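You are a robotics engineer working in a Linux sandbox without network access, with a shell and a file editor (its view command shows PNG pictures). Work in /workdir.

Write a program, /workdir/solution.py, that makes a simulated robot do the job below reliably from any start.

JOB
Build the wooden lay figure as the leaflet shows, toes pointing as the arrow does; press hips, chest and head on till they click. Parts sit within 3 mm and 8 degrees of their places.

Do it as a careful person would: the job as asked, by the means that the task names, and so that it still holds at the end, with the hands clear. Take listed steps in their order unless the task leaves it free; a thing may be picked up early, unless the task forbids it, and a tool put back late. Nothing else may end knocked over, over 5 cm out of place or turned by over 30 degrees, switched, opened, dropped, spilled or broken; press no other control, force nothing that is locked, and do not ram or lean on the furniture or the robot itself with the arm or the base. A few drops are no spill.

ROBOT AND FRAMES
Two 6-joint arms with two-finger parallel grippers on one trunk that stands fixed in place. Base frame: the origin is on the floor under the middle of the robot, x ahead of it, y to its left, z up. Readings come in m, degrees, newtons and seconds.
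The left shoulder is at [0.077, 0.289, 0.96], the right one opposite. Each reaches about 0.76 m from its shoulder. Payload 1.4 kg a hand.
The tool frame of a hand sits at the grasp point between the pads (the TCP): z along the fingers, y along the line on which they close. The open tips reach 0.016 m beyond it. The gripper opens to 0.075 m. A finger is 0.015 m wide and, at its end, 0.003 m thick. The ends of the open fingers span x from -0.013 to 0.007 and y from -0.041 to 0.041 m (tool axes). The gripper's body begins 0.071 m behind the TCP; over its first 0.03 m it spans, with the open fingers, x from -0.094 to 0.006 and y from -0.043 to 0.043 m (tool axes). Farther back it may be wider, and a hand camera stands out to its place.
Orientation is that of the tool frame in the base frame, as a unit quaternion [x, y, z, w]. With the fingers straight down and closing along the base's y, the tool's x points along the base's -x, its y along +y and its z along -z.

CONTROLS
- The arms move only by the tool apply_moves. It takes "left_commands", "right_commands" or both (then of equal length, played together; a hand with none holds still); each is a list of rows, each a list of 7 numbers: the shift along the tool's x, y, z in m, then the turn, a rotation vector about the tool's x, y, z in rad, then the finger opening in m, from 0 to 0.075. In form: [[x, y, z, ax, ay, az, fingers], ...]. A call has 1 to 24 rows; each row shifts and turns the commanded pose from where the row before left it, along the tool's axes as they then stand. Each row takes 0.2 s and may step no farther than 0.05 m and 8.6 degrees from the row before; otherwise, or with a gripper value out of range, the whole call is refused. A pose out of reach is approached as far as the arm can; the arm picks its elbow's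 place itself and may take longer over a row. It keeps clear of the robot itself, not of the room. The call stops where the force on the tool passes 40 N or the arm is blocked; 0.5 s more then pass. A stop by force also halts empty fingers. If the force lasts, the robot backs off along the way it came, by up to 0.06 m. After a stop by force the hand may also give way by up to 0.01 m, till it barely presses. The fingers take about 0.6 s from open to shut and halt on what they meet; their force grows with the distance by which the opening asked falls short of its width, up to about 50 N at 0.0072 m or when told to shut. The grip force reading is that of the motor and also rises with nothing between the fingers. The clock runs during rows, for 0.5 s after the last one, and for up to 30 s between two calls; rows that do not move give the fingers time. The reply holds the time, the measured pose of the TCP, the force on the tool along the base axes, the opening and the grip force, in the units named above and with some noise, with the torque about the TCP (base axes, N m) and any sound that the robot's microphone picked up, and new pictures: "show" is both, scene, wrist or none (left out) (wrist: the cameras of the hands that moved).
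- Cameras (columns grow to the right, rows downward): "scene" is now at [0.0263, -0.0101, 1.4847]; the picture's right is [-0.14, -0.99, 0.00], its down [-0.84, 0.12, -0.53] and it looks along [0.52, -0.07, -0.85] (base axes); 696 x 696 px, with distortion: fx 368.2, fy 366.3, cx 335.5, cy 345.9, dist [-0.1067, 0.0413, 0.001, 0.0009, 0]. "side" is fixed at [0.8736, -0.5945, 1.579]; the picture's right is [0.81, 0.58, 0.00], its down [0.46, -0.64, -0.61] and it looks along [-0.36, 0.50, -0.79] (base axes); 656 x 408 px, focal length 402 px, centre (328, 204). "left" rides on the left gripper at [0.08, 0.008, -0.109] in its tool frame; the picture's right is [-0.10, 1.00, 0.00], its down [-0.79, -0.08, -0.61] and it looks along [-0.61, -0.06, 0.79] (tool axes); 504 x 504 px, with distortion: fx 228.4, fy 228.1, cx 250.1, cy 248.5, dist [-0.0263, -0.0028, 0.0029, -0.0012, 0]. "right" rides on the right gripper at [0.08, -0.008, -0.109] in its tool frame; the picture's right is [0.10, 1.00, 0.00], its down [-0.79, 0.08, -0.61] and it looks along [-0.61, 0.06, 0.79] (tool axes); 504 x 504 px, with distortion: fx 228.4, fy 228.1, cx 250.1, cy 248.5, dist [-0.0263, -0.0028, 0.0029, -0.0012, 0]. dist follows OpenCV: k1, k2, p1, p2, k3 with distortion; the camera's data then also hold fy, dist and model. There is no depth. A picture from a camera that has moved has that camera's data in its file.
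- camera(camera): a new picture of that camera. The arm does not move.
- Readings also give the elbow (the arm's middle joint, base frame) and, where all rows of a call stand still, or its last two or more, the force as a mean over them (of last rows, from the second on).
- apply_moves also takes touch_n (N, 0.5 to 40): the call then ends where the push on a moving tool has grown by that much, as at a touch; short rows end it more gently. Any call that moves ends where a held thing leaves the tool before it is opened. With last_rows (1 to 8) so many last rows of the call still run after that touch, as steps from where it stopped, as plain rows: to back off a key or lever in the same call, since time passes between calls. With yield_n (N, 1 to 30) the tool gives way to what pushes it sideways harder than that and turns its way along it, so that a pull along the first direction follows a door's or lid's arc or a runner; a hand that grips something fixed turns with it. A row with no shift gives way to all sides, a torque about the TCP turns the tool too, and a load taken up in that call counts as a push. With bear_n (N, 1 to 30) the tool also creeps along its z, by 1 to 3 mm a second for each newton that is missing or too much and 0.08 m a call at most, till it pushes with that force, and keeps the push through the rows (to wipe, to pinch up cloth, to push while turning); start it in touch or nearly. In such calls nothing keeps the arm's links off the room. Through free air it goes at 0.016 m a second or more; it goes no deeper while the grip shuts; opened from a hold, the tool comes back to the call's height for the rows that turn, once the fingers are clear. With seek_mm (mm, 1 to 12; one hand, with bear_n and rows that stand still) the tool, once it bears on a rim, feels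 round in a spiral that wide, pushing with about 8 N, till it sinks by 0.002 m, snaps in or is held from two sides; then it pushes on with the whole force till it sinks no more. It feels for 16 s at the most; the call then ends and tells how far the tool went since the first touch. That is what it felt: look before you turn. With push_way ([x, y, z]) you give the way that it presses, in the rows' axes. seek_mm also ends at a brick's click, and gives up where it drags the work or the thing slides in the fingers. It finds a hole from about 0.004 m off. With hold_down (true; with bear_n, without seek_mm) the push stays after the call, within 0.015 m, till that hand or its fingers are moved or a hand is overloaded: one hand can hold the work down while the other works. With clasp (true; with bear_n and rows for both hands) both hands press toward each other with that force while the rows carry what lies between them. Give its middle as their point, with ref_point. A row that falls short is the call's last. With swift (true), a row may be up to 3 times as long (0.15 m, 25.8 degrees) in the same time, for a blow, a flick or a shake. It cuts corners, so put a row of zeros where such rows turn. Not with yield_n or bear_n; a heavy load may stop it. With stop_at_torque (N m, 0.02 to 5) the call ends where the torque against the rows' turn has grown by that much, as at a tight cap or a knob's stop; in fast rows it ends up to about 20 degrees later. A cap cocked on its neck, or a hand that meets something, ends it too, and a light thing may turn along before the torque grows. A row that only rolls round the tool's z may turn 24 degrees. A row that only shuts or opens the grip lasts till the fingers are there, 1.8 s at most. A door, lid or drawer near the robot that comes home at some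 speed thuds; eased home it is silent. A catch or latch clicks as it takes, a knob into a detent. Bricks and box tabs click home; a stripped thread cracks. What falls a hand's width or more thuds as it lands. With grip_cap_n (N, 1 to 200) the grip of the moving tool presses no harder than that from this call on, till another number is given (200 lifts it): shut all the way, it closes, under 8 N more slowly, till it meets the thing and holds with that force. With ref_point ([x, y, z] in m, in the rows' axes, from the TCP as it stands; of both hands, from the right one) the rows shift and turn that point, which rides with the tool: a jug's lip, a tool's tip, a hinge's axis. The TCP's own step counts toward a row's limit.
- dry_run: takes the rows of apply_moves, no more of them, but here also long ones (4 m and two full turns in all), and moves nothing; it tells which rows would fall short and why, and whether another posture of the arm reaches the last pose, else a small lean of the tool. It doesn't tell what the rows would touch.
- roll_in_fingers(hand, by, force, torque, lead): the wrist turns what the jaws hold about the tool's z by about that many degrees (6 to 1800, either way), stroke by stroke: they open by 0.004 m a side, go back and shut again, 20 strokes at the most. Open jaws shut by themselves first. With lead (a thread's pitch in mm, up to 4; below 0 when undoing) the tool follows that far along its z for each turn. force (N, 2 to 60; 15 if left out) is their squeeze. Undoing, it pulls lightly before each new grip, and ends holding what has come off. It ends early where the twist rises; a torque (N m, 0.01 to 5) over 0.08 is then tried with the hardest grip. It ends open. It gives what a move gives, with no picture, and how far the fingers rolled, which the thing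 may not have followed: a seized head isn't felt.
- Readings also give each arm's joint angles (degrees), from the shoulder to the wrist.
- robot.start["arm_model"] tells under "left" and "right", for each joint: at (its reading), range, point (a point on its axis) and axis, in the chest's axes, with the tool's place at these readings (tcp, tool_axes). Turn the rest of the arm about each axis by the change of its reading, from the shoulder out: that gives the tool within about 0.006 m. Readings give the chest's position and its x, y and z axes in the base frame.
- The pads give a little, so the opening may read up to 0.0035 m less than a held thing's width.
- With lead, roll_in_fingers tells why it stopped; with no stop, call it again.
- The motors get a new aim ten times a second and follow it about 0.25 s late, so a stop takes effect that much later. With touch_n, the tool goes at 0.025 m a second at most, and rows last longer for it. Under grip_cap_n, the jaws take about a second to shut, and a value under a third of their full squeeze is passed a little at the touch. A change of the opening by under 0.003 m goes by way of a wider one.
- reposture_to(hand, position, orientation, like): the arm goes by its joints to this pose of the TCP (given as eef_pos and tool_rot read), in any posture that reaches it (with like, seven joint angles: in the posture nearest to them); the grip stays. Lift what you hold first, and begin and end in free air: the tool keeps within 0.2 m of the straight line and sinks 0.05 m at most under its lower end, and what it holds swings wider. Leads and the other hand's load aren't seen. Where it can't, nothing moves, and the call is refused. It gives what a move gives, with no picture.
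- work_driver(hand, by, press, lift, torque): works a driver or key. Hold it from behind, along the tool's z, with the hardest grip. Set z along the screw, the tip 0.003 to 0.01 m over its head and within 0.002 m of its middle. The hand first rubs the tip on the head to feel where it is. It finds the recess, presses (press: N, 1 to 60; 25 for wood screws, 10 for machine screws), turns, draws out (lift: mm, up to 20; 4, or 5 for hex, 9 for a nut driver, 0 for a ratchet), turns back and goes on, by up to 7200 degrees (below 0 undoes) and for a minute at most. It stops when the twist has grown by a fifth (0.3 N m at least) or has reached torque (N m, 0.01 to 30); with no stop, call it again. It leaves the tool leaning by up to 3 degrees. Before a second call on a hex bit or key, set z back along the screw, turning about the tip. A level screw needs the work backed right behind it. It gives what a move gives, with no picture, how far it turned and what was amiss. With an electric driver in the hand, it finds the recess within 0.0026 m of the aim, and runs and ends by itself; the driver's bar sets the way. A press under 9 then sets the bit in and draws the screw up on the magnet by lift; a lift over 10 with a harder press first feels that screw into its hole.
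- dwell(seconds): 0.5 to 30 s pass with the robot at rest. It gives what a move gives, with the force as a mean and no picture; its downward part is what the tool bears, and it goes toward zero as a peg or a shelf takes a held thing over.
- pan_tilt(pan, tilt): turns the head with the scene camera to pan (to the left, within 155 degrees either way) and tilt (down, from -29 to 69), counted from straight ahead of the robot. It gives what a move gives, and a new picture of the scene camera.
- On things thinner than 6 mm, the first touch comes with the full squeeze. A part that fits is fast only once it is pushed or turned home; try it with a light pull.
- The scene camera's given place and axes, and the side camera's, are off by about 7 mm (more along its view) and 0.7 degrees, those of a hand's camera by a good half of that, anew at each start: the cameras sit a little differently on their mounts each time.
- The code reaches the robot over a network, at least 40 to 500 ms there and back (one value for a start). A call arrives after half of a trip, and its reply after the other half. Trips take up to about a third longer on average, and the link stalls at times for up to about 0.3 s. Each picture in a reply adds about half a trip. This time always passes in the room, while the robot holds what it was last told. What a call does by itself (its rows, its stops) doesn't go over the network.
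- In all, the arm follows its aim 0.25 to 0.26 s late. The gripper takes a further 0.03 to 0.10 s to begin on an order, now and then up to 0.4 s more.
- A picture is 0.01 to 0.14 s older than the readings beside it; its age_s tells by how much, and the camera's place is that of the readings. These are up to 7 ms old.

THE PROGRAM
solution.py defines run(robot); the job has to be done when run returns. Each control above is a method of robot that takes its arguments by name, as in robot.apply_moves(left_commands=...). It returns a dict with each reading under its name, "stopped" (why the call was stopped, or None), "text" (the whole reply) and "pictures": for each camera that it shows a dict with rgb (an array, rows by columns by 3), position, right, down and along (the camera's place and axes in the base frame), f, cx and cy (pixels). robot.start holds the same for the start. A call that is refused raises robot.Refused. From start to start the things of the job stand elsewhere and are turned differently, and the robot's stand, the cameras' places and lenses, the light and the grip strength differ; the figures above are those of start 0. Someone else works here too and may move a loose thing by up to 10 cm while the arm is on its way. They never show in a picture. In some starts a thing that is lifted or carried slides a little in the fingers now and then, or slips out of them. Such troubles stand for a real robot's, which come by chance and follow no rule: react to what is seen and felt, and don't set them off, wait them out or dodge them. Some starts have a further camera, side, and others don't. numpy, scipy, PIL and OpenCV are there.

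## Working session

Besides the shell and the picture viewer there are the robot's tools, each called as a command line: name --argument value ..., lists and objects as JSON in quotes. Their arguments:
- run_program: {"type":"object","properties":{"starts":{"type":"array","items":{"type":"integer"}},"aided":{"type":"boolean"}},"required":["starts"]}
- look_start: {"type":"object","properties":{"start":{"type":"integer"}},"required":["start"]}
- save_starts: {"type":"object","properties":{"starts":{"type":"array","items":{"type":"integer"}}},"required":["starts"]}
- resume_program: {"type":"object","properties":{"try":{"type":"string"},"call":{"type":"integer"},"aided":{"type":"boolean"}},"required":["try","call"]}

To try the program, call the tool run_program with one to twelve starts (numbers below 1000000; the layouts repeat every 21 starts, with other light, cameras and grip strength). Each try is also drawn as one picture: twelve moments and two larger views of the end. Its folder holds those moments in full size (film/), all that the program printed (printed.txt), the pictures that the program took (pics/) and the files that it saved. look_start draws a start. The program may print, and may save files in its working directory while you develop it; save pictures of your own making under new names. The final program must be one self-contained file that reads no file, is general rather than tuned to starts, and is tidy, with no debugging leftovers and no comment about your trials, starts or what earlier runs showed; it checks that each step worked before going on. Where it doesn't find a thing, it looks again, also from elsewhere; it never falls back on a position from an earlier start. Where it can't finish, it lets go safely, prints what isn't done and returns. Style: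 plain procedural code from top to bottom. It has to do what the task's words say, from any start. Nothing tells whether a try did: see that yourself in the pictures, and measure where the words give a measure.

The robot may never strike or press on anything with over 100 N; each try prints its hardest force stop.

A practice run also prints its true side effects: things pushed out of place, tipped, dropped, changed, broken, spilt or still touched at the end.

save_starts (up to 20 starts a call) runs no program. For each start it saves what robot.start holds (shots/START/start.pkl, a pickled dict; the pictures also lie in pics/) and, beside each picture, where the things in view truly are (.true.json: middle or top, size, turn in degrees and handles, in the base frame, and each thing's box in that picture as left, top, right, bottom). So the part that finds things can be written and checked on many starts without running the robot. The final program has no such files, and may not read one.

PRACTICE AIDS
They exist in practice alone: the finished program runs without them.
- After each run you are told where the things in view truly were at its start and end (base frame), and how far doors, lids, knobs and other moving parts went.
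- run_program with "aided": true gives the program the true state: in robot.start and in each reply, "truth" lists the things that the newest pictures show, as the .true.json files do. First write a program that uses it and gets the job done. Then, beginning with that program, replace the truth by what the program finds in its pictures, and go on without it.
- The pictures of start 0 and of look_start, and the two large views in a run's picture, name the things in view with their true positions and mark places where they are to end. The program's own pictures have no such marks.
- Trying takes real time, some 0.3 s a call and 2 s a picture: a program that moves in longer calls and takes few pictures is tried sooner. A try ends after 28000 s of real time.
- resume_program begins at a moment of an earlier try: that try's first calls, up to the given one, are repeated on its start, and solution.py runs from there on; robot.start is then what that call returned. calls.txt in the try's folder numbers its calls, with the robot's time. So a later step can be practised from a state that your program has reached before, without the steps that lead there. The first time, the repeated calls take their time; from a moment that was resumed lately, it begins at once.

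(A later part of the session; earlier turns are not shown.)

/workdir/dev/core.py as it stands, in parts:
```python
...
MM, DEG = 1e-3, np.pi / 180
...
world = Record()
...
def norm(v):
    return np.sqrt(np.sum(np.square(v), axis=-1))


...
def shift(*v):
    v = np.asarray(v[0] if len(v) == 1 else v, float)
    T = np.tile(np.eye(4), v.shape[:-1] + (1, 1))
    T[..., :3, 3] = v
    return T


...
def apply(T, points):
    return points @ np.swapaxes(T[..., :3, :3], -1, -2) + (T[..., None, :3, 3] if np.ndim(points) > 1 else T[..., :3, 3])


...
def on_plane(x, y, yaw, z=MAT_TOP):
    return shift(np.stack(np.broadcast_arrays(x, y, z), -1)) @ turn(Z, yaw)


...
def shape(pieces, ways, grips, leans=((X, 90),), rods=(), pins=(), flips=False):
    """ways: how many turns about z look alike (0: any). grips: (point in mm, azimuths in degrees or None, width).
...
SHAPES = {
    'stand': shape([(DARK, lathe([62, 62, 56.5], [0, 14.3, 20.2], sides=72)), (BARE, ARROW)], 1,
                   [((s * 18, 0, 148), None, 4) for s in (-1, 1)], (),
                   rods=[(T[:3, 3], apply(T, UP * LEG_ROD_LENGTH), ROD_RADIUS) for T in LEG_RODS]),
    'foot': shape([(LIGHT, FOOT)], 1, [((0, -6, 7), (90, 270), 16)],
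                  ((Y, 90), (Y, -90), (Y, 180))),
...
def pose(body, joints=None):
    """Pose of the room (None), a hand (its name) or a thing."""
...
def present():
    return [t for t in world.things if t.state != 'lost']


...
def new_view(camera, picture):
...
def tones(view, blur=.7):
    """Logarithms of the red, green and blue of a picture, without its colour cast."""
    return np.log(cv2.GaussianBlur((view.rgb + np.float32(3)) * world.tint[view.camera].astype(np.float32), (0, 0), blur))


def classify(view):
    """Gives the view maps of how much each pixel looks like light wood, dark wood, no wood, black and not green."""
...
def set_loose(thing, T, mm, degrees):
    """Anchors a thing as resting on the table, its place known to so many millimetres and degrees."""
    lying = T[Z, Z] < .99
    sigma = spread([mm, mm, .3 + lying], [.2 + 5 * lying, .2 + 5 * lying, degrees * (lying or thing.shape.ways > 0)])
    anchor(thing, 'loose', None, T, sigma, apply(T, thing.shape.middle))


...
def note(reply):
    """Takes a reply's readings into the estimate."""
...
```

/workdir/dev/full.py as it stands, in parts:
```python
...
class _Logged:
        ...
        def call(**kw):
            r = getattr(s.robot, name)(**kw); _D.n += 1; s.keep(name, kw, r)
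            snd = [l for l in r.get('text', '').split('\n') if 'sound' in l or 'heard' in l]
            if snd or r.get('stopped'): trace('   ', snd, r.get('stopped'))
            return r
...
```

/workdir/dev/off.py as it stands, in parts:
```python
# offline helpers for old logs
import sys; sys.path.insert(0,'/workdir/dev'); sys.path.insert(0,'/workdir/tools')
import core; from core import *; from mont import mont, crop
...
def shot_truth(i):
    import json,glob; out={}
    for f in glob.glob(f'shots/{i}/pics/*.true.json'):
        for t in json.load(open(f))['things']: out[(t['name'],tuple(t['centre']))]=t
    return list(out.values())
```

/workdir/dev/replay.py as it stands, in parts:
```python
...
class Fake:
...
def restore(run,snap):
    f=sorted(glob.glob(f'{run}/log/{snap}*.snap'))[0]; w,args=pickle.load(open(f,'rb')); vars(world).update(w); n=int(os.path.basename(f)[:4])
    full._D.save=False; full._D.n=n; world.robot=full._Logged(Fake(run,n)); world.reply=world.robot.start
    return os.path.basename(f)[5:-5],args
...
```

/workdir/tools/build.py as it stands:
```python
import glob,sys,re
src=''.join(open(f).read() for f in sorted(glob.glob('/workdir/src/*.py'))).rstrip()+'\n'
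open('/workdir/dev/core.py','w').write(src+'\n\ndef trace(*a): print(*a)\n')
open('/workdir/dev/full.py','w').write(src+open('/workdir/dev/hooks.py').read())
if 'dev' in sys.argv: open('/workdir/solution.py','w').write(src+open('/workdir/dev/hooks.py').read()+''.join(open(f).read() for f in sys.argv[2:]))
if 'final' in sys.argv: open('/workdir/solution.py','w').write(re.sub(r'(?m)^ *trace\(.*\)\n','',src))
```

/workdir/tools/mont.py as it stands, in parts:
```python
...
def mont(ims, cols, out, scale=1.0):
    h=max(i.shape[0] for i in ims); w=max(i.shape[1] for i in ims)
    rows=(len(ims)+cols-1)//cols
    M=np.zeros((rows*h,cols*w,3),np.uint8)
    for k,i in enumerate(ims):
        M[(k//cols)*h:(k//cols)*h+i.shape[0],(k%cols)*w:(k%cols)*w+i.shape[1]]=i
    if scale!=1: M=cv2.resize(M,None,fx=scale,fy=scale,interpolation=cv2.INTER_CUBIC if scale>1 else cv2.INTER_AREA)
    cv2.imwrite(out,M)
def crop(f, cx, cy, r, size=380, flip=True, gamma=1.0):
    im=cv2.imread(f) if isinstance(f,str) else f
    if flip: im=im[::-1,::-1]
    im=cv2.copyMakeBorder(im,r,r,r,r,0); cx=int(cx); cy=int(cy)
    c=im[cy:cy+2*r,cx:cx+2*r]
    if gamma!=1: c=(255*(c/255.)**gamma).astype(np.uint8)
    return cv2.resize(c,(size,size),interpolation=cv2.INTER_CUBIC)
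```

run_program --starts '[0,5]'

```text
start 0: the program ran to its end; ended at 71 s after 34 calls; force stops 0; side effects: lf stand is still touched; picture: runs/008_start0/film.png
truly, at the start (base frame, m): figure stand middle [0.558, 0.063, 0.82], turned 174.0 degrees; waist ball middle [0.474, -0.109, 0.746], turned 147.0 degrees; wooden foot middle [0.448, 0.022, 0.745], turned -137.0 degrees; wooden shin middle [0.455, 0.082, 0.763], turned 85.0 degrees; knee ball middle [0.453, -0.067, 0.746], turned 142.0 degrees; wooden thigh middle [0.462, 0.282, 0.766], turned -128.0 degrees; wooden upper arm middle [0.402, -0.265, 0.76], turned 102.0 degrees; wooden forearm middle [0.68, -0.273, 0.756], turned 101.0 degrees; wooden hand middle [0.734, -0.27, 0.753], turned -39.0 degrees; wooden foot middle [0.625, -0.253, 0.745], turned -4.0 degrees; wooden shin middle [0.697, -0.132, 0.763], turned 93.0 degrees; knee ball middle [0.388, -0.069, 0.746], turned 2.0 degrees; wooden thigh middle [0.468, 0.19, 0.766], turned 153.0 degrees; wooden upper arm middle [0.405, -0.353, 0.76], turned 118.0 degrees; wooden forearm middle [0.412, -0.099, 0.756], turned 77.0 degrees; wooden hand middle [0.754, -0.302, 0.753], turned 118.0 degrees
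truly, at the end (base frame, m): figure stand middle [0.552, 0.067, 0.835], turned 174.0 degrees; waist ball middle [0.474, -0.109, 0.746], turned 147.0 degrees; wooden foot middle [0.448, 0.022, 0.745], turned -137.0 degrees; wooden shin middle [0.455, 0.082, 0.763], turned 85.0 degrees; knee ball middle [0.453, -0.067, 0.746], turned 142.0 degrees; wooden thigh middle [0.462, 0.282, 0.766], turned -128.0 degrees; wooden upper arm middle [0.402, -0.265, 0.76], turned 102.0 degrees; wooden forearm middle [0.68, -0.273, 0.756], turned 101.0 degrees; wooden hand middle [0.734, -0.27, 0.753], turned -39.0 degrees; wooden foot middle [0.625, -0.253, 0.745], turned -4.0 degrees; wooden shin middle [0.697, -0.132, 0.763], turned 93.0 degrees; knee ball middle [0.388, -0.069, 0.746], turned 2.0 degrees; wooden thigh middle [0.468, 0.19, 0.766], turned 153.0 degrees; wooden upper arm middle [0.405, -0.353, 0.76], turned 118.0 degrees; wooden forearm middle [0.412, -0.099, 0.756], turned 77.0 degrees; wooden hand middle [0.754, -0.302, 0.753], turned 118.0 degrees
[   0      0s cpu   1] survey
[  26     44s cpu  14] stand@[0.557, 0.074, 0.739] lean0 hips@[0.445, -0.173, 0.739] lean0 waist@[0.475, -0.099, 0.739] lean0 chest@[0.553, -0.489, 0.732] lean0 head@[0.546, -0.409, 0.738] lean0 foot@[0.629, -0.232, 0.739] lean0 shin@[0.699, -0.118, 0.739] lean0 knee@[0.389, -0.061, 0.739] lean0 thigh@[0.456, 0.291, 0.739] lean0 upper arm@[0.406, -0.255, 0.739] lean0 forearm@[0.412, -0.345, 0.739] lean0 hand@[0.758, -0.287, 0.739] lean0 foot@[0.453, 0.025, 0.739] lean0 shin@[0.453, 0.091, 0.739] lean0 knee@[0.454, -0.05, 0.747] lean95 thigh@[0.464, 0.199, 0.739] lean0 upper arm LOST forearm@[0.684, -0.26, 0.739] lean0 hand@[0.738, -0.255, 0.739] lean0
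[  26     44s cpu  14] left [ 0.87  0.96 -0.09  1.81 -0.47  3.46] [-0.25  0.64 -2.65]
[  26     44s cpu  14] right [ 0.87 -0.96  0.08 -1.29  0.01  0.91] [4.45 2.28 3.55]
[  26     44s cpu  14] place_stand
[  26     44s cpu  15]   stand to [ 0.54 -0.02  0.74] 0.15205617590187726 0.8872156780489047
[  26     44s cpu  15]   pick stand@[0.557, 0.074, 0.739] lean0 left cost 0.9 tilt 49
[  28     62s cpu  15]       fit l stand 54/1.00
[  30     64s cpu  15]       fit l stand 45/0.96
[  34     71s cpu  15]       fit l stand 46/0.96 open 2.9
Traceback (most recent call last):
  File "solution.py", line 1550, in run
    try: _run(_Logged(robot))
         ~~~~^^^^^^^^^^^^^^^^
  File "solution.py", line 1476, in run
    place_stand()
    ~~~~~~~~~~~^^
  File "solution.py", line 1526, in g
    try: return f(*a, **k)
                ~^^^^^^^^^
  File "solution.py", line 1464, in place_stand
    put_down(stand, rests[k], moves[k].opening)
    ~~~~~~~~^^^^^^^^^^^^^^^^^^^^^^^^^^^^^^^^^^^
  File "solution.py", line 1525, in g
    trace(name, *[_say(x) for x in a]); _snapshot(name, a); _D.depth += 1
                  ~~~~^^^
  File "solution.py", line 1520, in _say
    if hasattr(a, 'take'): return f"{a.hand} cost {a.cost:.1f} tilt {np.degrees(np.arccos(np.clip(-a.hold[2, 2], -1, 1))):.0f}" + (' REST' if a.rest is not None else '')
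                                     ^^^^^^
AttributeError: 'numpy.ndarray' object has no attribute 'hand'
[  34     71s cpu  15] end; real 68 MB 207

start 5: the program ran to its end; ended at 70 s after 34 calls; force stops 0; side effects: lf stand is still touched; picture: runs/008_start5/film.png
truly, at the start (base frame, m): figure stand middle [0.485, 0.029, 0.82], turned -90.0 degrees; waist ball middle [0.532, -0.351, 0.746], turned 179.0 degrees; wooden foot middle [0.543, 0.254, 0.745], turned -79.0 degrees; wooden shin middle [0.578, 0.314, 0.763], turned 178.0 degrees; knee ball middle [0.38, 0.015, 0.746], turned -175.0 degrees; wooden thigh middle [0.414, 0.421, 0.766], turned 19.0 degrees; wooden upper arm middle [0.419, 0.12, 0.76], turned 82.0 degrees; wooden forearm middle [0.528, 0.127, 0.756], turned 102.0 degrees; wooden hand middle [0.321, -0.36, 0.753], turned 163.0 degrees; wooden foot middle [0.325, 0.112, 0.745], turned -27.0 degrees; wooden shin middle [0.572, 0.081, 0.763], turned -75.0 degrees; knee ball middle [0.52, 0.423, 0.746], turned 94.0 degrees; wooden thigh middle [0.584, 0.163, 0.766], turned -25.0 degrees; wooden upper arm middle [0.499, -0.271, 0.76], turned 131.0 degrees; wooden forearm middle [0.597, -0.009, 0.756], turned -7.0 degrees; wooden hand middle [0.647, -0.426, 0.745], turned -82.0 degrees
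truly, at the end (base frame, m): figure stand middle [0.481, 0.033, 0.84], turned -90.0 degrees; waist ball middle [0.532, -0.351, 0.746], turned 179.0 degrees; wooden foot middle [0.543, 0.254, 0.745], turned -79.0 degrees; wooden shin middle [0.578, 0.314, 0.763], turned 178.0 degrees; knee ball middle [0.38, 0.015, 0.746], turned -175.0 degrees; wooden thigh middle [0.414, 0.421, 0.766], turned 19.0 degrees; wooden upper arm middle [0.419, 0.12, 0.76], turned 82.0 degrees; wooden forearm middle [0.528, 0.127, 0.756], turned 102.0 degrees; wooden hand middle [0.321, -0.36, 0.753], turned 163.0 degrees; wooden foot middle [0.325, 0.112, 0.745], turned -27.0 degrees; wooden shin middle [0.572, 0.081, 0.763], turned -75.0 degrees; knee ball middle [0.52, 0.423, 0.746], turned 94.0 degrees; wooden thigh middle [0.584, 0.163, 0.766], turned -25.0 degrees; wooden upper arm middle [0.499, -0.271, 0.76], turned 131.0 degrees; wooden forearm middle [0.597, -0.009, 0.756], turned -7.0 degrees; wooden hand middle [0.647, -0.426, 0.745], turned -82.0 degrees
[   0      0s cpu   1] survey
[  26     45s cpu  14] stand@[0.488, 0.023, 0.739] lean0 hips@[0.595, -0.286, 0.739] lean0 waist@[0.528, -0.361, 0.741] lean37 chest@[0.3, -0.211, 0.739] lean0 head@[0.659, -0.118, 0.739] lean0 foot@[0.557, 0.248, 0.739] lean0 shin@[0.585, 0.305, 0.739] lean0 knee@[0.382, 0.018, 0.746] lean87 thigh@[0.588, 0.154, 0.739] lean0 upper arm@[0.496, -0.277, 0.739] lean0 forearm@[0.599, -0.018, 0.739] lean0 hand@[0.316, -0.364, 0.739] lean0 foot@[0.333, 0.116, 0.739] lean0 shin@[0.575, 0.073, 0.739] lean0 knee@[0.522, 0.417, 0.746] lean92 thigh@[0.423, 0.416, 0.739] lean0 upper arm@[0.423, 0.115, 0.739] lean0 forearm@[0.532, 0.12, 0.739] lean0 hand@[0.64, -0.434, 0.73] lean0
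[  26     45s cpu  14] left [-1.57 -0.72  1.16 -3.   -1.48 -0.14] [ 0.37  0.57 -2.4 ]
[  26     45s cpu  14] right [-0.57  0.24  0.31  0.32  0.19 -2.31] [ 1.32 -0.67 -1.92]
[  26     45s cpu  14] place_stand
[  26     45s cpu  15]   stand to [ 0.48 -0.02  0.74] 0.0824731450125403 0.5798537119397404
[  26     45s cpu  15]   pick stand@[0.488, 0.023, 0.739] lean0 left cost 0.6 tilt 38
[  28     61s cpu  15]       fit l stand 70/0.83
[  30     63s cpu  15]       fit l stand 55/0.78
[  34     70s cpu  15]       fit l stand 57/0.81 open 3.1
Traceback (most recent call last):
  File "solution.py", line 1550, in run
    try: _run(_Logged(robot))
         ~~~~^^^^^^^^^^^^^^^^
  File "solution.py", line 1476, in run
    place_stand()
    ~~~~~~~~~~~^^
  File "solution.py", line 1526, in g
    try: return f(*a, **k)
                ~^^^^^^^^^
  File "solution.py", line 1464, in place_stand
    put_down(stand, rests[k], moves[k].opening)
    ~~~~~~~~^^^^^^^^^^^^^^^^^^^^^^^^^^^^^^^^^^^
  File "solution.py", line 1525, in g
    trace(name, *[_say(x) for x in a]); _snapshot(name, a); _D.depth += 1
                  ~~~~^^^
  File "solution.py", line 1520, in _say
    if hasattr(a, 'take'): return f"{a.hand} cost {a.cost:.1f} tilt {np.degrees(np.arccos(np.clip(-a.hold[2, 2], -1, 1))):.0f}" + (' REST' if a.rest is not None else '')
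                                     ^^^^^^
AttributeError: 'numpy.ndarray' object has no attribute 'hand'
[  34     70s cpu  15] end; real 68 MB 204
```

```bash
cd /workdir && sed -i "s/if hasattr(a, 'take'): return/if hasattr(a, 'hold'): return/" dev/hooks.py && cat > dev/aid.py <<'EOF'
_KIND={'figure stand':'stand','waist ball':'waist','wooden foot':'foot','wooden shin':'shin','knee ball':'knee','wooden thigh':'thigh','wooden upper arm':'upper arm','wooden forearm':'forearm','wooden hand':'hand'}
_survey2=survey
def survey():
    _survey2()
    TT=[]
    for t in world.robot.start['truth']:
        k=_KIND[t['name']]; T=on_plane(t['centre'][0],t['centre'][1],t['yaw']*DEG,t['foot_top_z'][0]); TT.append((k,T@shift(0,.009,0) if k=='foot' else T))
    M=np.array([apply(pose(t),t.shape.middle) for t in present()])
    for t in world.things:
        if t.kind in [k for k,_ in TT]: t.state='lost'
    for k,T in TT:
        d=M-apply(T,SHAPES[k].middle); d=d[norm(d[:,:2]).argmin()]*[1,1,0]
        set_loose(next(t for t in world.things if t.kind==k and t.state=='lost'),shift(d if norm(d)<.025 else 0*d)@T,3,3)
_ps=place_stand
def place_stand():
    T=pose(world.things[0])
    if norm(T[:2,3]-[.43,0])>.07 or abs(T[0,0])>.45: _ps()
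EOF
python tools/build.py dev dev/aid.py; python - <<'EOF'
import sys; sys.path.insert(0,'/workdir/dev')
from off import *
for i in range(20):
    t=[t for t in shot_truth(i) if 'stand' in t['name']]; print(i,[(a['centre'][:2],a['yaw']) for a in t],end='; ')
EOF
```

```text
0 [([0.558, 0.063], 174.0)]; 1 [([0.575, -0.018], -118.0)]; 2 [([0.514, 0.058], 91.0)]; 3 [([0.382, 0.083], 122.0)]; 4 [([0.459, 0.073], 74.0)]; 5 [([0.485, 0.029], -90.0)]; 6 [([0.558, -0.068], 162.0)]; 7 [([0.507, 0.035], 57.0)]; 8 [([0.656, 0.095], -93.0)]; 9 [([0.499, 0.048], -172.0)]; 10 [([0.419, -0.057], -133.0)]; 11 [([0.575, -0.12], -180.0)]; 12 [([0.407, 0.089], 41.0)]; 13 [([0.424, -0.026], -85.0)]; 14 [([0.509, -0.048], 74.0)]; 15 [([0.594, -0.015], -91.0)]; 16 [([0.443, 0.004], -34.0)]; 17 [([0.513, -0.134], 80.0)]; 18 [([0.55, 0.104], 147.0)]; 19 [([0.581, -0.057], 175.0)]; 
```

run_program --starts '[5,4,15]' --aided true

```text
start 5: the program ran to its end; ended at 64 s after 30 calls; force stops 0; side effects: none; picture: runs/009_start5/film.png
truly, at the start (base frame, m): figure stand middle [0.485, 0.029, 0.82], turned -90.0 degrees; waist ball middle [0.532, -0.351, 0.746], turned 179.0 degrees; wooden foot middle [0.543, 0.254, 0.745], turned -79.0 degrees; wooden shin middle [0.578, 0.314, 0.763], turned 178.0 degrees; knee ball middle [0.38, 0.015, 0.746], turned -175.0 degrees; wooden thigh middle [0.414, 0.421, 0.766], turned 19.0 degrees; wooden upper arm middle [0.419, 0.12, 0.76], turned 82.0 degrees; wooden forearm middle [0.528, 0.127, 0.756], turned 102.0 degrees; wooden hand middle [0.321, -0.36, 0.753], turned 163.0 degrees; wooden foot middle [0.325, 0.112, 0.745], turned -27.0 degrees; wooden shin middle [0.572, 0.081, 0.763], turned -75.0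 degrees; knee ball middle [0.52, 0.423, 0.746], turned 94.0 degrees; wooden thigh middle [0.584, 0.163, 0.766], turned -25.0 degrees; wooden upper arm middle [0.499, -0.271, 0.76], turned 131.0 degrees; wooden forearm middle [0.597, -0.009, 0.756], turned -7.0 degrees; wooden hand middle [0.647, -0.426, 0.745], turned -82.0 degrees
truly, at the end (base frame, m): figure stand middle [0.485, 0.029, 0.82], turned -90.0 degrees; waist ball middle [0.532, -0.351, 0.746], turned 179.0 degrees; wooden foot middle [0.543, 0.254, 0.745], turned -79.0 degrees; wooden shin middle [0.578, 0.314, 0.763], turned 178.0 degrees; knee ball middle [0.38, 0.015, 0.746], turned -175.0 degrees; wooden thigh middle [0.414, 0.421, 0.766], turned 19.0 degrees; wooden upper arm middle [0.419, 0.12, 0.76], turned 82.0 degrees; wooden forearm middle [0.528, 0.127, 0.756], turned 102.0 degrees; wooden hand middle [0.321, -0.36, 0.753], turned 163.0 degrees; wooden foot middle [0.325, 0.112, 0.745], turned -27.0 degrees; wooden shin middle [0.572, 0.081, 0.763], turned -75.0 degrees; knee ball middle [0.52, 0.423, 0.746], turned 94.0 degrees; wooden thigh middle [0.584, 0.163, 0.766], turned -25.0 degrees; wooden upper arm middle [0.499, -0.271, 0.76], turned 131.0 degrees; wooden forearm middle [0.597, -0.009, 0.756], turned -7.0 degrees; wooden hand middle [0.647, -0.426, 0.745], turned -82.0 degrees
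[   0      0s cpu   1] survey
[  26     45s cpu  15] stand@[0.488, 0.023, 0.739] lean0 hips@[0.596, -0.286, 0.739] lean0 waist@[0.529, -0.36, 0.741] lean35 chest@[0.3, -0.211, 0.739] lean0 head@[0.659, -0.118, 0.739] lean0 foot@[0.557, 0.248, 0.739] lean0 shin@[0.575, 0.073, 0.739] lean0 knee@[0.383, 0.018, 0.746] lean89 thigh@[0.588, 0.154, 0.739] lean0 upper arm@[0.496, -0.277, 0.739] lean0 forearm@[0.599, -0.018, 0.739] lean0 hand@[0.316, -0.364, 0.739] lean0 foot@[0.333, 0.116, 0.739] lean0 shin@[0.585, 0.305, 0.739] lean0 knee@[0.527, 0.422, 0.746] lean91 thigh@[0.423, 0.416, 0.739] lean0 upper arm@[0.423, 0.115, 0.739] lean0 forearm@[0.532, 0.12, 0.739] lean0 hand@[0.641, -0.434, 0.73] lean0
[  26     45s cpu  15] left [-1.51 -0.76  0.99 -2.73 -1.47 -0.13] [ 0.39  0.37 -1.36]
[  26     45s cpu  15] right [-0.53  0.36  0.01  0.65  0.46 -2.19] [ 1.41 -0.16 -1.58]
[  26     45s cpu  15] pick foot@[0.557, 0.248, 0.739] lean0 left cost 4.2 tilt 49
[  28     61s cpu  15]     fit l foot 35/1.00
[  30     64s cpu  15]     fit l foot 41/0.59
[  30     64s cpu  15]   SETBACK the foot is not where it should be
Traceback (most recent call last):
  File "solution.py", line 1550, in run
    try: _run(_Logged(robot))
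         ~~~~^^^^^^^^^^^^^^^^
  File "solution.py", line 1477, in run
    build()
    ~~~~~^^
  File "solution.py", line 1484, in build
    pick(thing, move)
    ~~~~^^^^^^^^^^^^^
  File "solution.py", line 1526, in g
    try: return f(*a, **k)
                ~^^^^^^^^^
  File "solution.py", line 1363, in pick
    refit(look(hand), (thing, ON_TABLE))
    ~~~~~^^^^^^^^^^^^^^^^^^^^^^^^^^^^^^^
  File "solution.py", line 1539, in refit
    try: return _refit(views, *doubts, **k)
                ~~~~~~^^^^^^^^^^^^^^^^^^^^^
  File "solution.py", line 1342, in refit
    raise Setback(f'the {misfits[0].kind} is not where it should be')
<run_path>.Setback: the foot is not where it should be
[  30     64s cpu  15] end; real 68 MB 206

start 4: the program ran to its end; ended at 100 s after 51 calls; force stops 0; side effects: lf foot1 is still touched; picture: runs/009_start4/film.png
truly, at the start (base frame, m): figure stand middle [0.459, 0.073, 0.82], turned 74.0 degrees; waist ball middle [0.411, -0.097, 0.746], turned 137.0 degrees; wooden foot middle [0.537, 0.434, 0.745], turned -142.0 degrees; wooden shin middle [0.563, 0.289, 0.763], turned -63.0 degrees; knee ball middle [0.629, 0.289, 0.746], turned -112.0 degrees; wooden thigh middle [0.451, 0.247, 0.766], turned -4.0 degrees; wooden upper arm middle [0.504, -0.277, 0.76], turned 117.0 degrees; wooden forearm middle [0.474, -0.096, 0.756], turned 98.0 degrees; wooden hand middle [0.406, -0.266, 0.753], turned -75.0 degrees; wooden foot middle [0.35, 0.101, 0.745], turned -159.0 degrees; wooden shin middle [0.426, 0.431, 0.763], turned 138.0 degrees; knee ball middle [0.589, 0.112, 0.746], turned 59.0 degrees; wooden thigh middle [0.596, 0.156, 0.766], turned -170.0 degrees; wooden upper arm middle [0.539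, -0.457, 0.751], turned -54.0 degrees; wooden forearm middle [0.411, -0.37, 0.756], turned 164.0 degrees; wooden hand middle [0.367, -0.233, 0.753], turned -165.0 degrees
truly, at the end (base frame, m): figure stand middle [0.42, 0.013, 0.82], turned 90.0 degrees; waist ball middle [0.411, -0.097, 0.746], turned 137.0 degrees; wooden foot middle [0.537, 0.434, 0.745], turned -142.0 degrees; wooden shin middle [0.563, 0.289, 0.763], turned -63.0 degrees; knee ball middle [0.629, 0.289, 0.746], turned -112.0 degrees; wooden thigh middle [0.451, 0.247, 0.766], turned -4.0 degrees; wooden upper arm middle [0.504, -0.277, 0.76], turned 117.0 degrees; wooden forearm middle [0.474, -0.096, 0.756], turned 98.0 degrees; wooden hand middle [0.406, -0.266, 0.753], turned -75.0 degrees; wooden foot middle [0.351, 0.11, 0.776], turned 166.0 degrees; wooden shin middle [0.426, 0.431, 0.763], turned 138.0 degrees; knee ball middle [0.589, 0.112, 0.746], turned 59.0 degrees; wooden thigh middle [0.596, 0.156, 0.766], turned -170.0 degrees; wooden upper arm middle [0.539, -0.457, 0.751], turned -54.0 degrees; wooden forearm middle [0.411, -0.37, 0.756], turned 164.0 degrees; wooden hand middle [0.367, -0.233, 0.753], turned -165.0 degrees
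078, 0.739] lean0 hips@[0.473, -0.366, 0.755] lean98 waist@[0.409, -0.094, 0.741] lean23 chest@[0.73, -0.209, 0.739] lean0 head@[0.416, -0.166, 0.739] lean0 foot@[0.34, 0.112, 0.739] lean0 shin@[0.554, 0.296, 0.739] lean0 knee@[0.625, 0.292, 0.746] lean90 thigh@[0.589, 0.163, 0.739] lean0 upper arm@[0.541, -0.451, 0.73] lean0 forearm@[0.412, -0.365, 0.739] lean0 hand@[0.366, -0.229, 0.739] lean0 foot@[0.532, 0.434, 0.739] lean0 shin@[0.415, 0.436, 0.739] lean0 knee@[0.589, 0.122, 0.746] lean90 thigh@[0.443, 0.252, 0.739] lean0 upper arm@[0.503, -0.271, 0.739] lean0 forearm@[0.47, -0.09, 0.739] lean0 hand@[0.405, -0.261, 0.739] lean0
[  26     44s cpu  14] left [ 1.48  0.19 -0.15  2.83  1.09  0.06] [ 1.43 -0.88  0.88]
[  26     44s cpu  14] right [-0.74 -0.7   0.92 -0.16 -3.06  1.54] [0.44 1.37 0.35]
[  26     44s cpu  14] place_stand
[  26     44s cpu  14]   stand to [0.42 0.01 0.74] 0.034934085371534224 0.5858116161297136
[  26     44s cpu  14]   pick stand@[0.453, 0.078, 0.739] lean0 left cost 0.6 tilt 30
[  28     60s cpu  15]       fit l stand 70/0.97
[  30     62s cpu  15]       fit l stand 70/0.83
[  34     68s cpu  15]       fit l stand 70/0.91 open 2.9
[  34     68s cpu  15]   put_down stand@[0.451, 0.081, 0.76] lean2  
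[  36     71s cpu  15]       fit l stand 70/0.94 open 2.9
[  42     80s cpu  15]       fit l stand 70/0.79
[  42     80s cpu  17] pick foot@[0.347, 0.095, 0.739] lean0 right cost 5.8 tilt 55
[  45     91s cpu  17]     fit r foot 37/1.00
[  47     93s cpu  17]     fit r foot 42/0.90
[  51    100s cpu  17]     fit r foot 12/0.17 open 13.6
[  51    100s cpu  17]   SETBACK the foot is not where it should be
Traceback (most recent call last):
  File "solution.py", line 1550, in run
    try: _run(_Logged(robot))
         ~~~~^^^^^^^^^^^^^^^^
  File "solution.py", line 1477, in run
    build()
    ~~~~~^^
  File "solution.py", line 1484, in build
    pick(thing, move)
    ~~~~^^^^^^^^^^^^^
  File "solution.py", line 1526, in g
    try: return f(*a, **k)
                ~^^^^^^^^^
  File "solution.py", line 1371, in pick
    refit(look(hand), (thing, IN_FINGERS))
    ~~~~~^^^^^^^^^^^^^^^^^^^^^^^^^^^^^^^^^
  File "solution.py", line 1539, in refit
    try: return _refit(views, *doubts, **k)
                ~~~~~~^^^^^^^^^^^^^^^^^^^^^
  File "solution.py", line 1342, in refit
    raise Setback(f'the {misfits[0].kind} is not where it should be')
<run_path>.Setback: the foot is not where it should be
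[  51    100s cpu  17] end; real 107 MB 206

start 15: the program ran to its end; ended at 105 s after 50 calls; force stops 0; side effects: lf foot1 is still touched; picture: runs/009_start15/film.png
truly, at the start (base frame, m): figure stand middle [0.594, -0.015, 0.82], turned -91.0 degrees; waist ball middle [0.562, -0.406, 0.746], turned -110.0 degrees; wooden foot middle [0.595, 0.192, 0.745], turned 150.0 degrees; wooden shin middle [0.492, 0.404, 0.763], turned -52.0 degrees; knee ball middle [0.472, 0.036, 0.746], turned 164.0 degrees; wooden thigh middle [0.425, 0.185, 0.766], turned -155.0 degrees; wooden upper arm middle [0.694, -0.393, 0.76], turned -81.0 degrees; wooden forearm middle [0.584, -0.159, 0.756], turned 127.0 degrees; wooden hand middle [0.468, -0.403, 0.753], turned -117.0 degrees; wooden foot middle [0.437, 0.388, 0.745], turned -23.0 degrees; wooden shin middle [0.406, 0.028, 0.763], turned -180.0 degrees; knee ball middle [0.607, 0.073, 0.746], turned 26.0 degrees; wooden thigh middle [0.5, 0.191, 0.766], turned -98.0 degrees; wooden upper arm middle [0.399, -0.181, 0.76], turned -8.0 degrees; wooden forearm middle [0.623, -0.177, 0.756], turned 164.0 degrees; wooden hand middle [0.559, -0.098, 0.753], turned -4.0 degrees
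truly, at the end (base frame, m): figure stand middle [0.487, -0.04, 0.82], turned -91.0 degrees; waist ball middle [0.562, -0.406, 0.746], turned -110.0 degrees; wooden foot middle [0.595, 0.192, 0.745], turned 150.0 degrees; wooden shin middle [0.492, 0.404, 0.763], turned -52.0 degrees; knee ball middle [0.472, 0.036, 0.746], turned 164.0 degrees; wooden thigh middle [0.425, 0.185, 0.766], turned -155.0 degrees; wooden upper arm middle [0.694, -0.393, 0.76], turned -81.0 degrees; wooden forearm middle [0.584, -0.159, 0.756], turned 127.0 degrees; wooden hand middle [0.468, -0.403, 0.753], turned -117.0 degrees; wooden foot middle [0.435, 0.39, 0.774], turned -25.0 degrees; wooden shin middle [0.406, 0.028, 0.763], turned -180.0 degrees; knee ball middle [0.607, 0.073, 0.746], turned 26.0 degrees; wooden thigh middle [0.5, 0.191, 0.766], turned -98.0 degrees; wooden upper arm middle [0.399, -0.181, 0.76], turned -8.0 degrees; wooden forearm middle [0.623, -0.177, 0.756], turned 164.0 degrees; wooden hand middle [0.559, -0.098, 0.753], turned -4.0 degrees
rm@[0.706, -0.388, 0.739] lean0 forearm@[0.633, -0.173, 0.739] lean0 hand@[0.568, -0.095, 0.739] lean0 foot LOST shin@[0.5, 0.411, 0.73] lean0 knee@[0.622, 0.076, 0.746] lean86 thigh@[0.432, 0.187, 0.739] lean0 upper arm@[0.409, -0.179, 0.739] lean0 forearm@[0.594, -0.156, 0.739] lean0 hand@[0.48, -0.401, 0.739] lean0
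[  26     49s cpu  14] left [ 0.82 -0.37  0.12 -1.36  0.57 -0.11] [ 1.57 -0.83  1.51]
[  26     49s cpu  14] right [ 0.17 -0.58  0.73 -2.99  0.11 -0.21] [ 0.43  1.53 -0.38]
[  26     49s cpu  14] place_stand
[  26     49s cpu  14]   stand to [ 0.5  -0.04  0.74] 0.14472460789971742 0.6149672868761442
[  26     49s cpu  14]   pick stand@[0.603, -0.012, 0.739] lean0 left cost 0.6 tilt 55
[  28     65s cpu  14]       fit l stand 42/0.98
[  30     68s cpu  14]       fit l stand 33/0.97
[  34     75s cpu  14]       fit l stand 31/1.00 open 2.9
[  34     75s cpu  14]   put_down stand@[0.596, -0.007, 0.754] lean2  
[  36     78s cpu  15]       fit l stand 24/1.00 open 2.9
[  42     89s cpu  15]       fit l stand 35/0.97
[  42     89s cpu  15] pick foot@[0.441, 0.396, 0.739] lean0 left cost 3.8 tilt 55
[  44     94s cpu  15]     fit l foot 32/1.00
[  46     97s cpu  16]     fit l foot 37/0.95
[  50    104s cpu  16]     fit l foot 30/0.93 open 15.2
[  50    104s cpu  16] thread foot@[0.442, 0.398, 0.767] lean2  
[  50    104s cpu  16]   SETBACK the right hand has no place to look from
Traceback (most recent call last):
  File "solution.py", line 1550, in run
    try: _run(_Logged(robot))
         ~~~~^^^^^^^^^^^^^^^^
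  File "solution.py", line 1477, in run
    build()
    ~~~~~^^
  File "solution.py", line 1486, in build
    thread(thing, step, move.width)
    ~~~~~~^^^^^^^^^^^^^^^^^^^^^^^^^
  File "solution.py", line 1526, in g
    try: return f(*a, **k)
                ~^^^^^^^^^
  File "solution.py", line 1414, in thread
    travel(watcher, viewpoint(watcher, tip[:3, 3], lambda d, r: 12 * r - 6 * abs(d @ across) + 2 * abs(d[:, Z] + .3), spheres,
                    ~~~~~~~~~^^^^^^^^^^^^^^^^^^^^^^^^^^^^^^^^^^^^^^^^^^^^^^^^^^^^^^^^^^^^^^^^^^^^^^^^^^^^^^^^^^^^^^^^^^^^^^^^^
  File "solution.py", line 1113, in viewpoint
    raise Setback(f'the {hand} hand has no place to look from')
<run_path>.Setback: the right hand has no place to look from
[  50    104s cpu  16] end; real 106 MB 207
```

```bash
cd /workdir && cat > tools/show.py <<'EOF'
# python tools/show.py COLS SCALE crop(x0,y0,x1,y1|-) run:call[,call..] ...
import sys,glob,cv2; sys.path.insert(0,'/workdir/tools'); from mont import mont
cols,scale,box=int(sys.argv[1]),float(sys.argv[2]),sys.argv[3]; ims=[]
for a in sys.argv[4:]:
    run,calls=a.split(':')
    for c in calls.split(','):
        lo,hi=(map(int,c.split('-')) if '-' in c else (int(c),int(c)))
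        for n in range(lo,hi+1):
            for f in sorted(glob.glob((f'/workdir/runs/{run}' if run!='rp' else '/tmp/rp')+f'/log/{n:04d}_*.jpg')):
                im=cv2.imread(f)
                if box!='-': x0,y0,x1,y1=map(int,box.split(',')); im=im[y0:y1,x0:x1].copy()
                cv2.putText(im,run[-7:]+' '+f.split('/')[-1][:-4],(3,14),0,.45,(0,255,255),1); ims.append(im)
mont(ims,cols,'/workdir/view/a.png',scale)
EOF
python tools/show.py 4 1.2 220,250,540,570 009_start5:28-30 009_start4:28-51 009_start15:44-50
```

```text
(no output)
```

View /workdir/view/a.png

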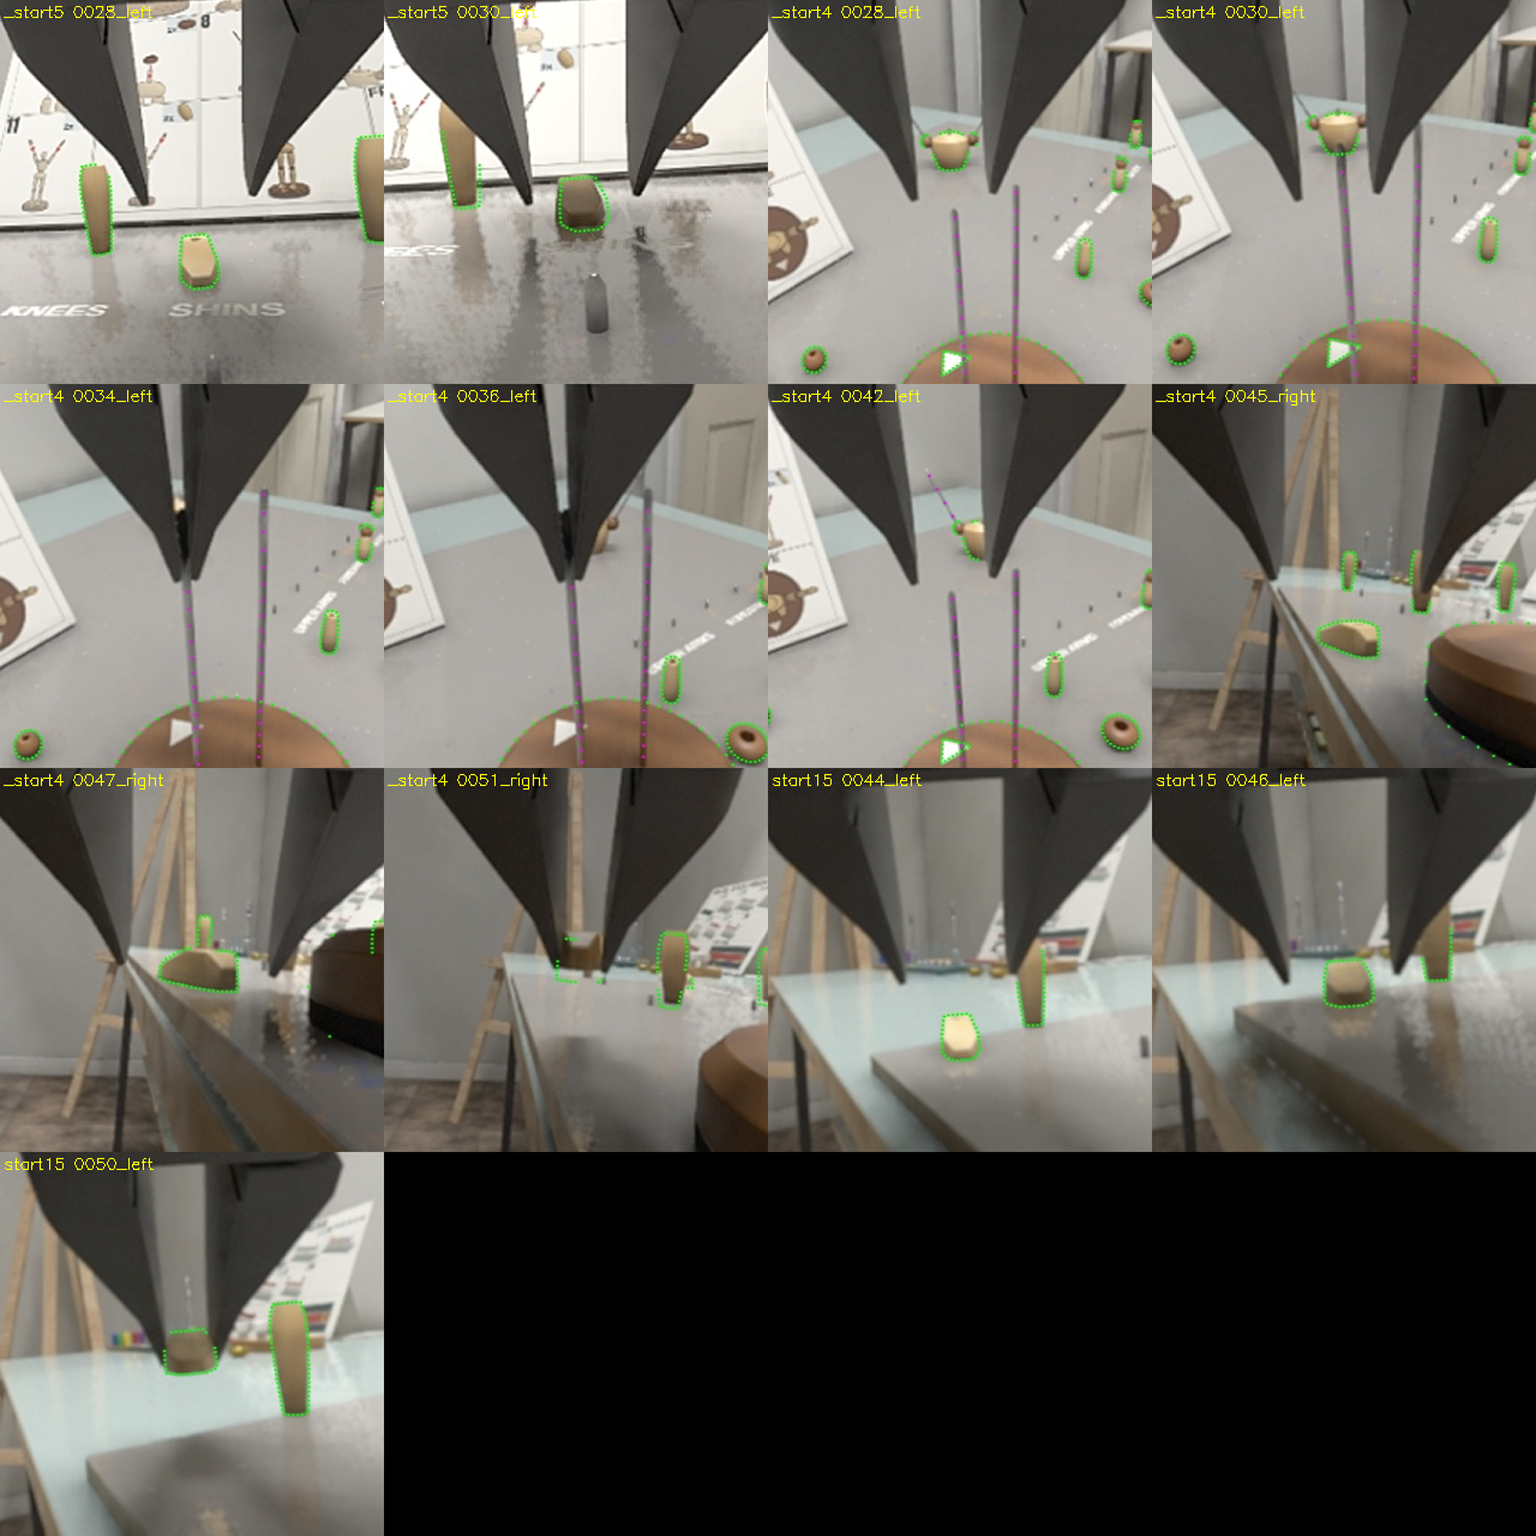

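```bash
cd /workdir && cat > dev/pv.py <<'EOF'
# python dev/pv.py run:call:cam ... -> picture, light, dark maps
import sys; sys.path.insert(0,'/workdir/dev'); sys.path.insert(0,'/workdir/tools')
from replay import *; from mont import mont
def getview(run,n,cam):
    run='/workdir/runs/'+run; snaps=[f for f in sorted(glob.glob(run+'/log/*.snap')) if int(os.path.basename(f)[:4])<n]
    restore(run,os.path.basename(snaps[-1])[:-5]); e=Fake(run,n).start; note(e); return classify(new_view(cam,e['pictures'][cam]))
if __name__=='__main__':
    ims=[]; x0,y0,x1,y1=map(int,sys.argv[1].split(','))
    for a in sys.argv[2:]:
        run,n,cam=a.split(':'); v=getview(run,int(n),cam); r,g,b=cv2.split(tones(v)); print(world.tint)
        for im in (v.rgb[...,::-1],v.material[0],v.material[1],np.uint8(np.clip((r-b)*255,0,255)),np.uint8(np.clip(128+(r-g)*400,0,255))):
            im=im[::-1,::-1][y0:y1,x0:x1]; ims.append(cv2.resize(im if im.ndim==3 else np.dstack([im]*3),None,fx=3,fy=3,interpolation=cv2.INTER_NEAREST))
    mont(ims,5,'/workdir/view/a.png')
EOF
python dev/pv.py 200,220,310,330 009_start5:30:left 009_start4:51:right 009_start15:50:left 009_start4:47:right
```

```text
{'left': array([0.97, 1.  , 1.05], dtype=float32), 'right': array([0.95, 1.  , 1.05], dtype=float32), 'scene': array([0.94, 1.  , 1.07], dtype=float32)}
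{'left': array([0.97, 1.  , 1.05], dtype=float32), 'right': array([0.97, 1.  , 1.05], dtype=float32), 'scene': array([0.96, 1.  , 1.04], dtype=float32)}
{'left': array([0.98, 1.  , 1.06], dtype=float32), 'right': array([1.15, 1.  , 0.97], dtype=float32), 'scene': array([0.96, 1.  , 1.07], dtype=float32)}
{'left': array([0.97, 1.  , 1.05], dtype=float32), 'right': array([0.97, 1.  , 1.05], dtype=float32), 'scene': array([0.96, 1.  , 1.04], dtype=float32)}
```

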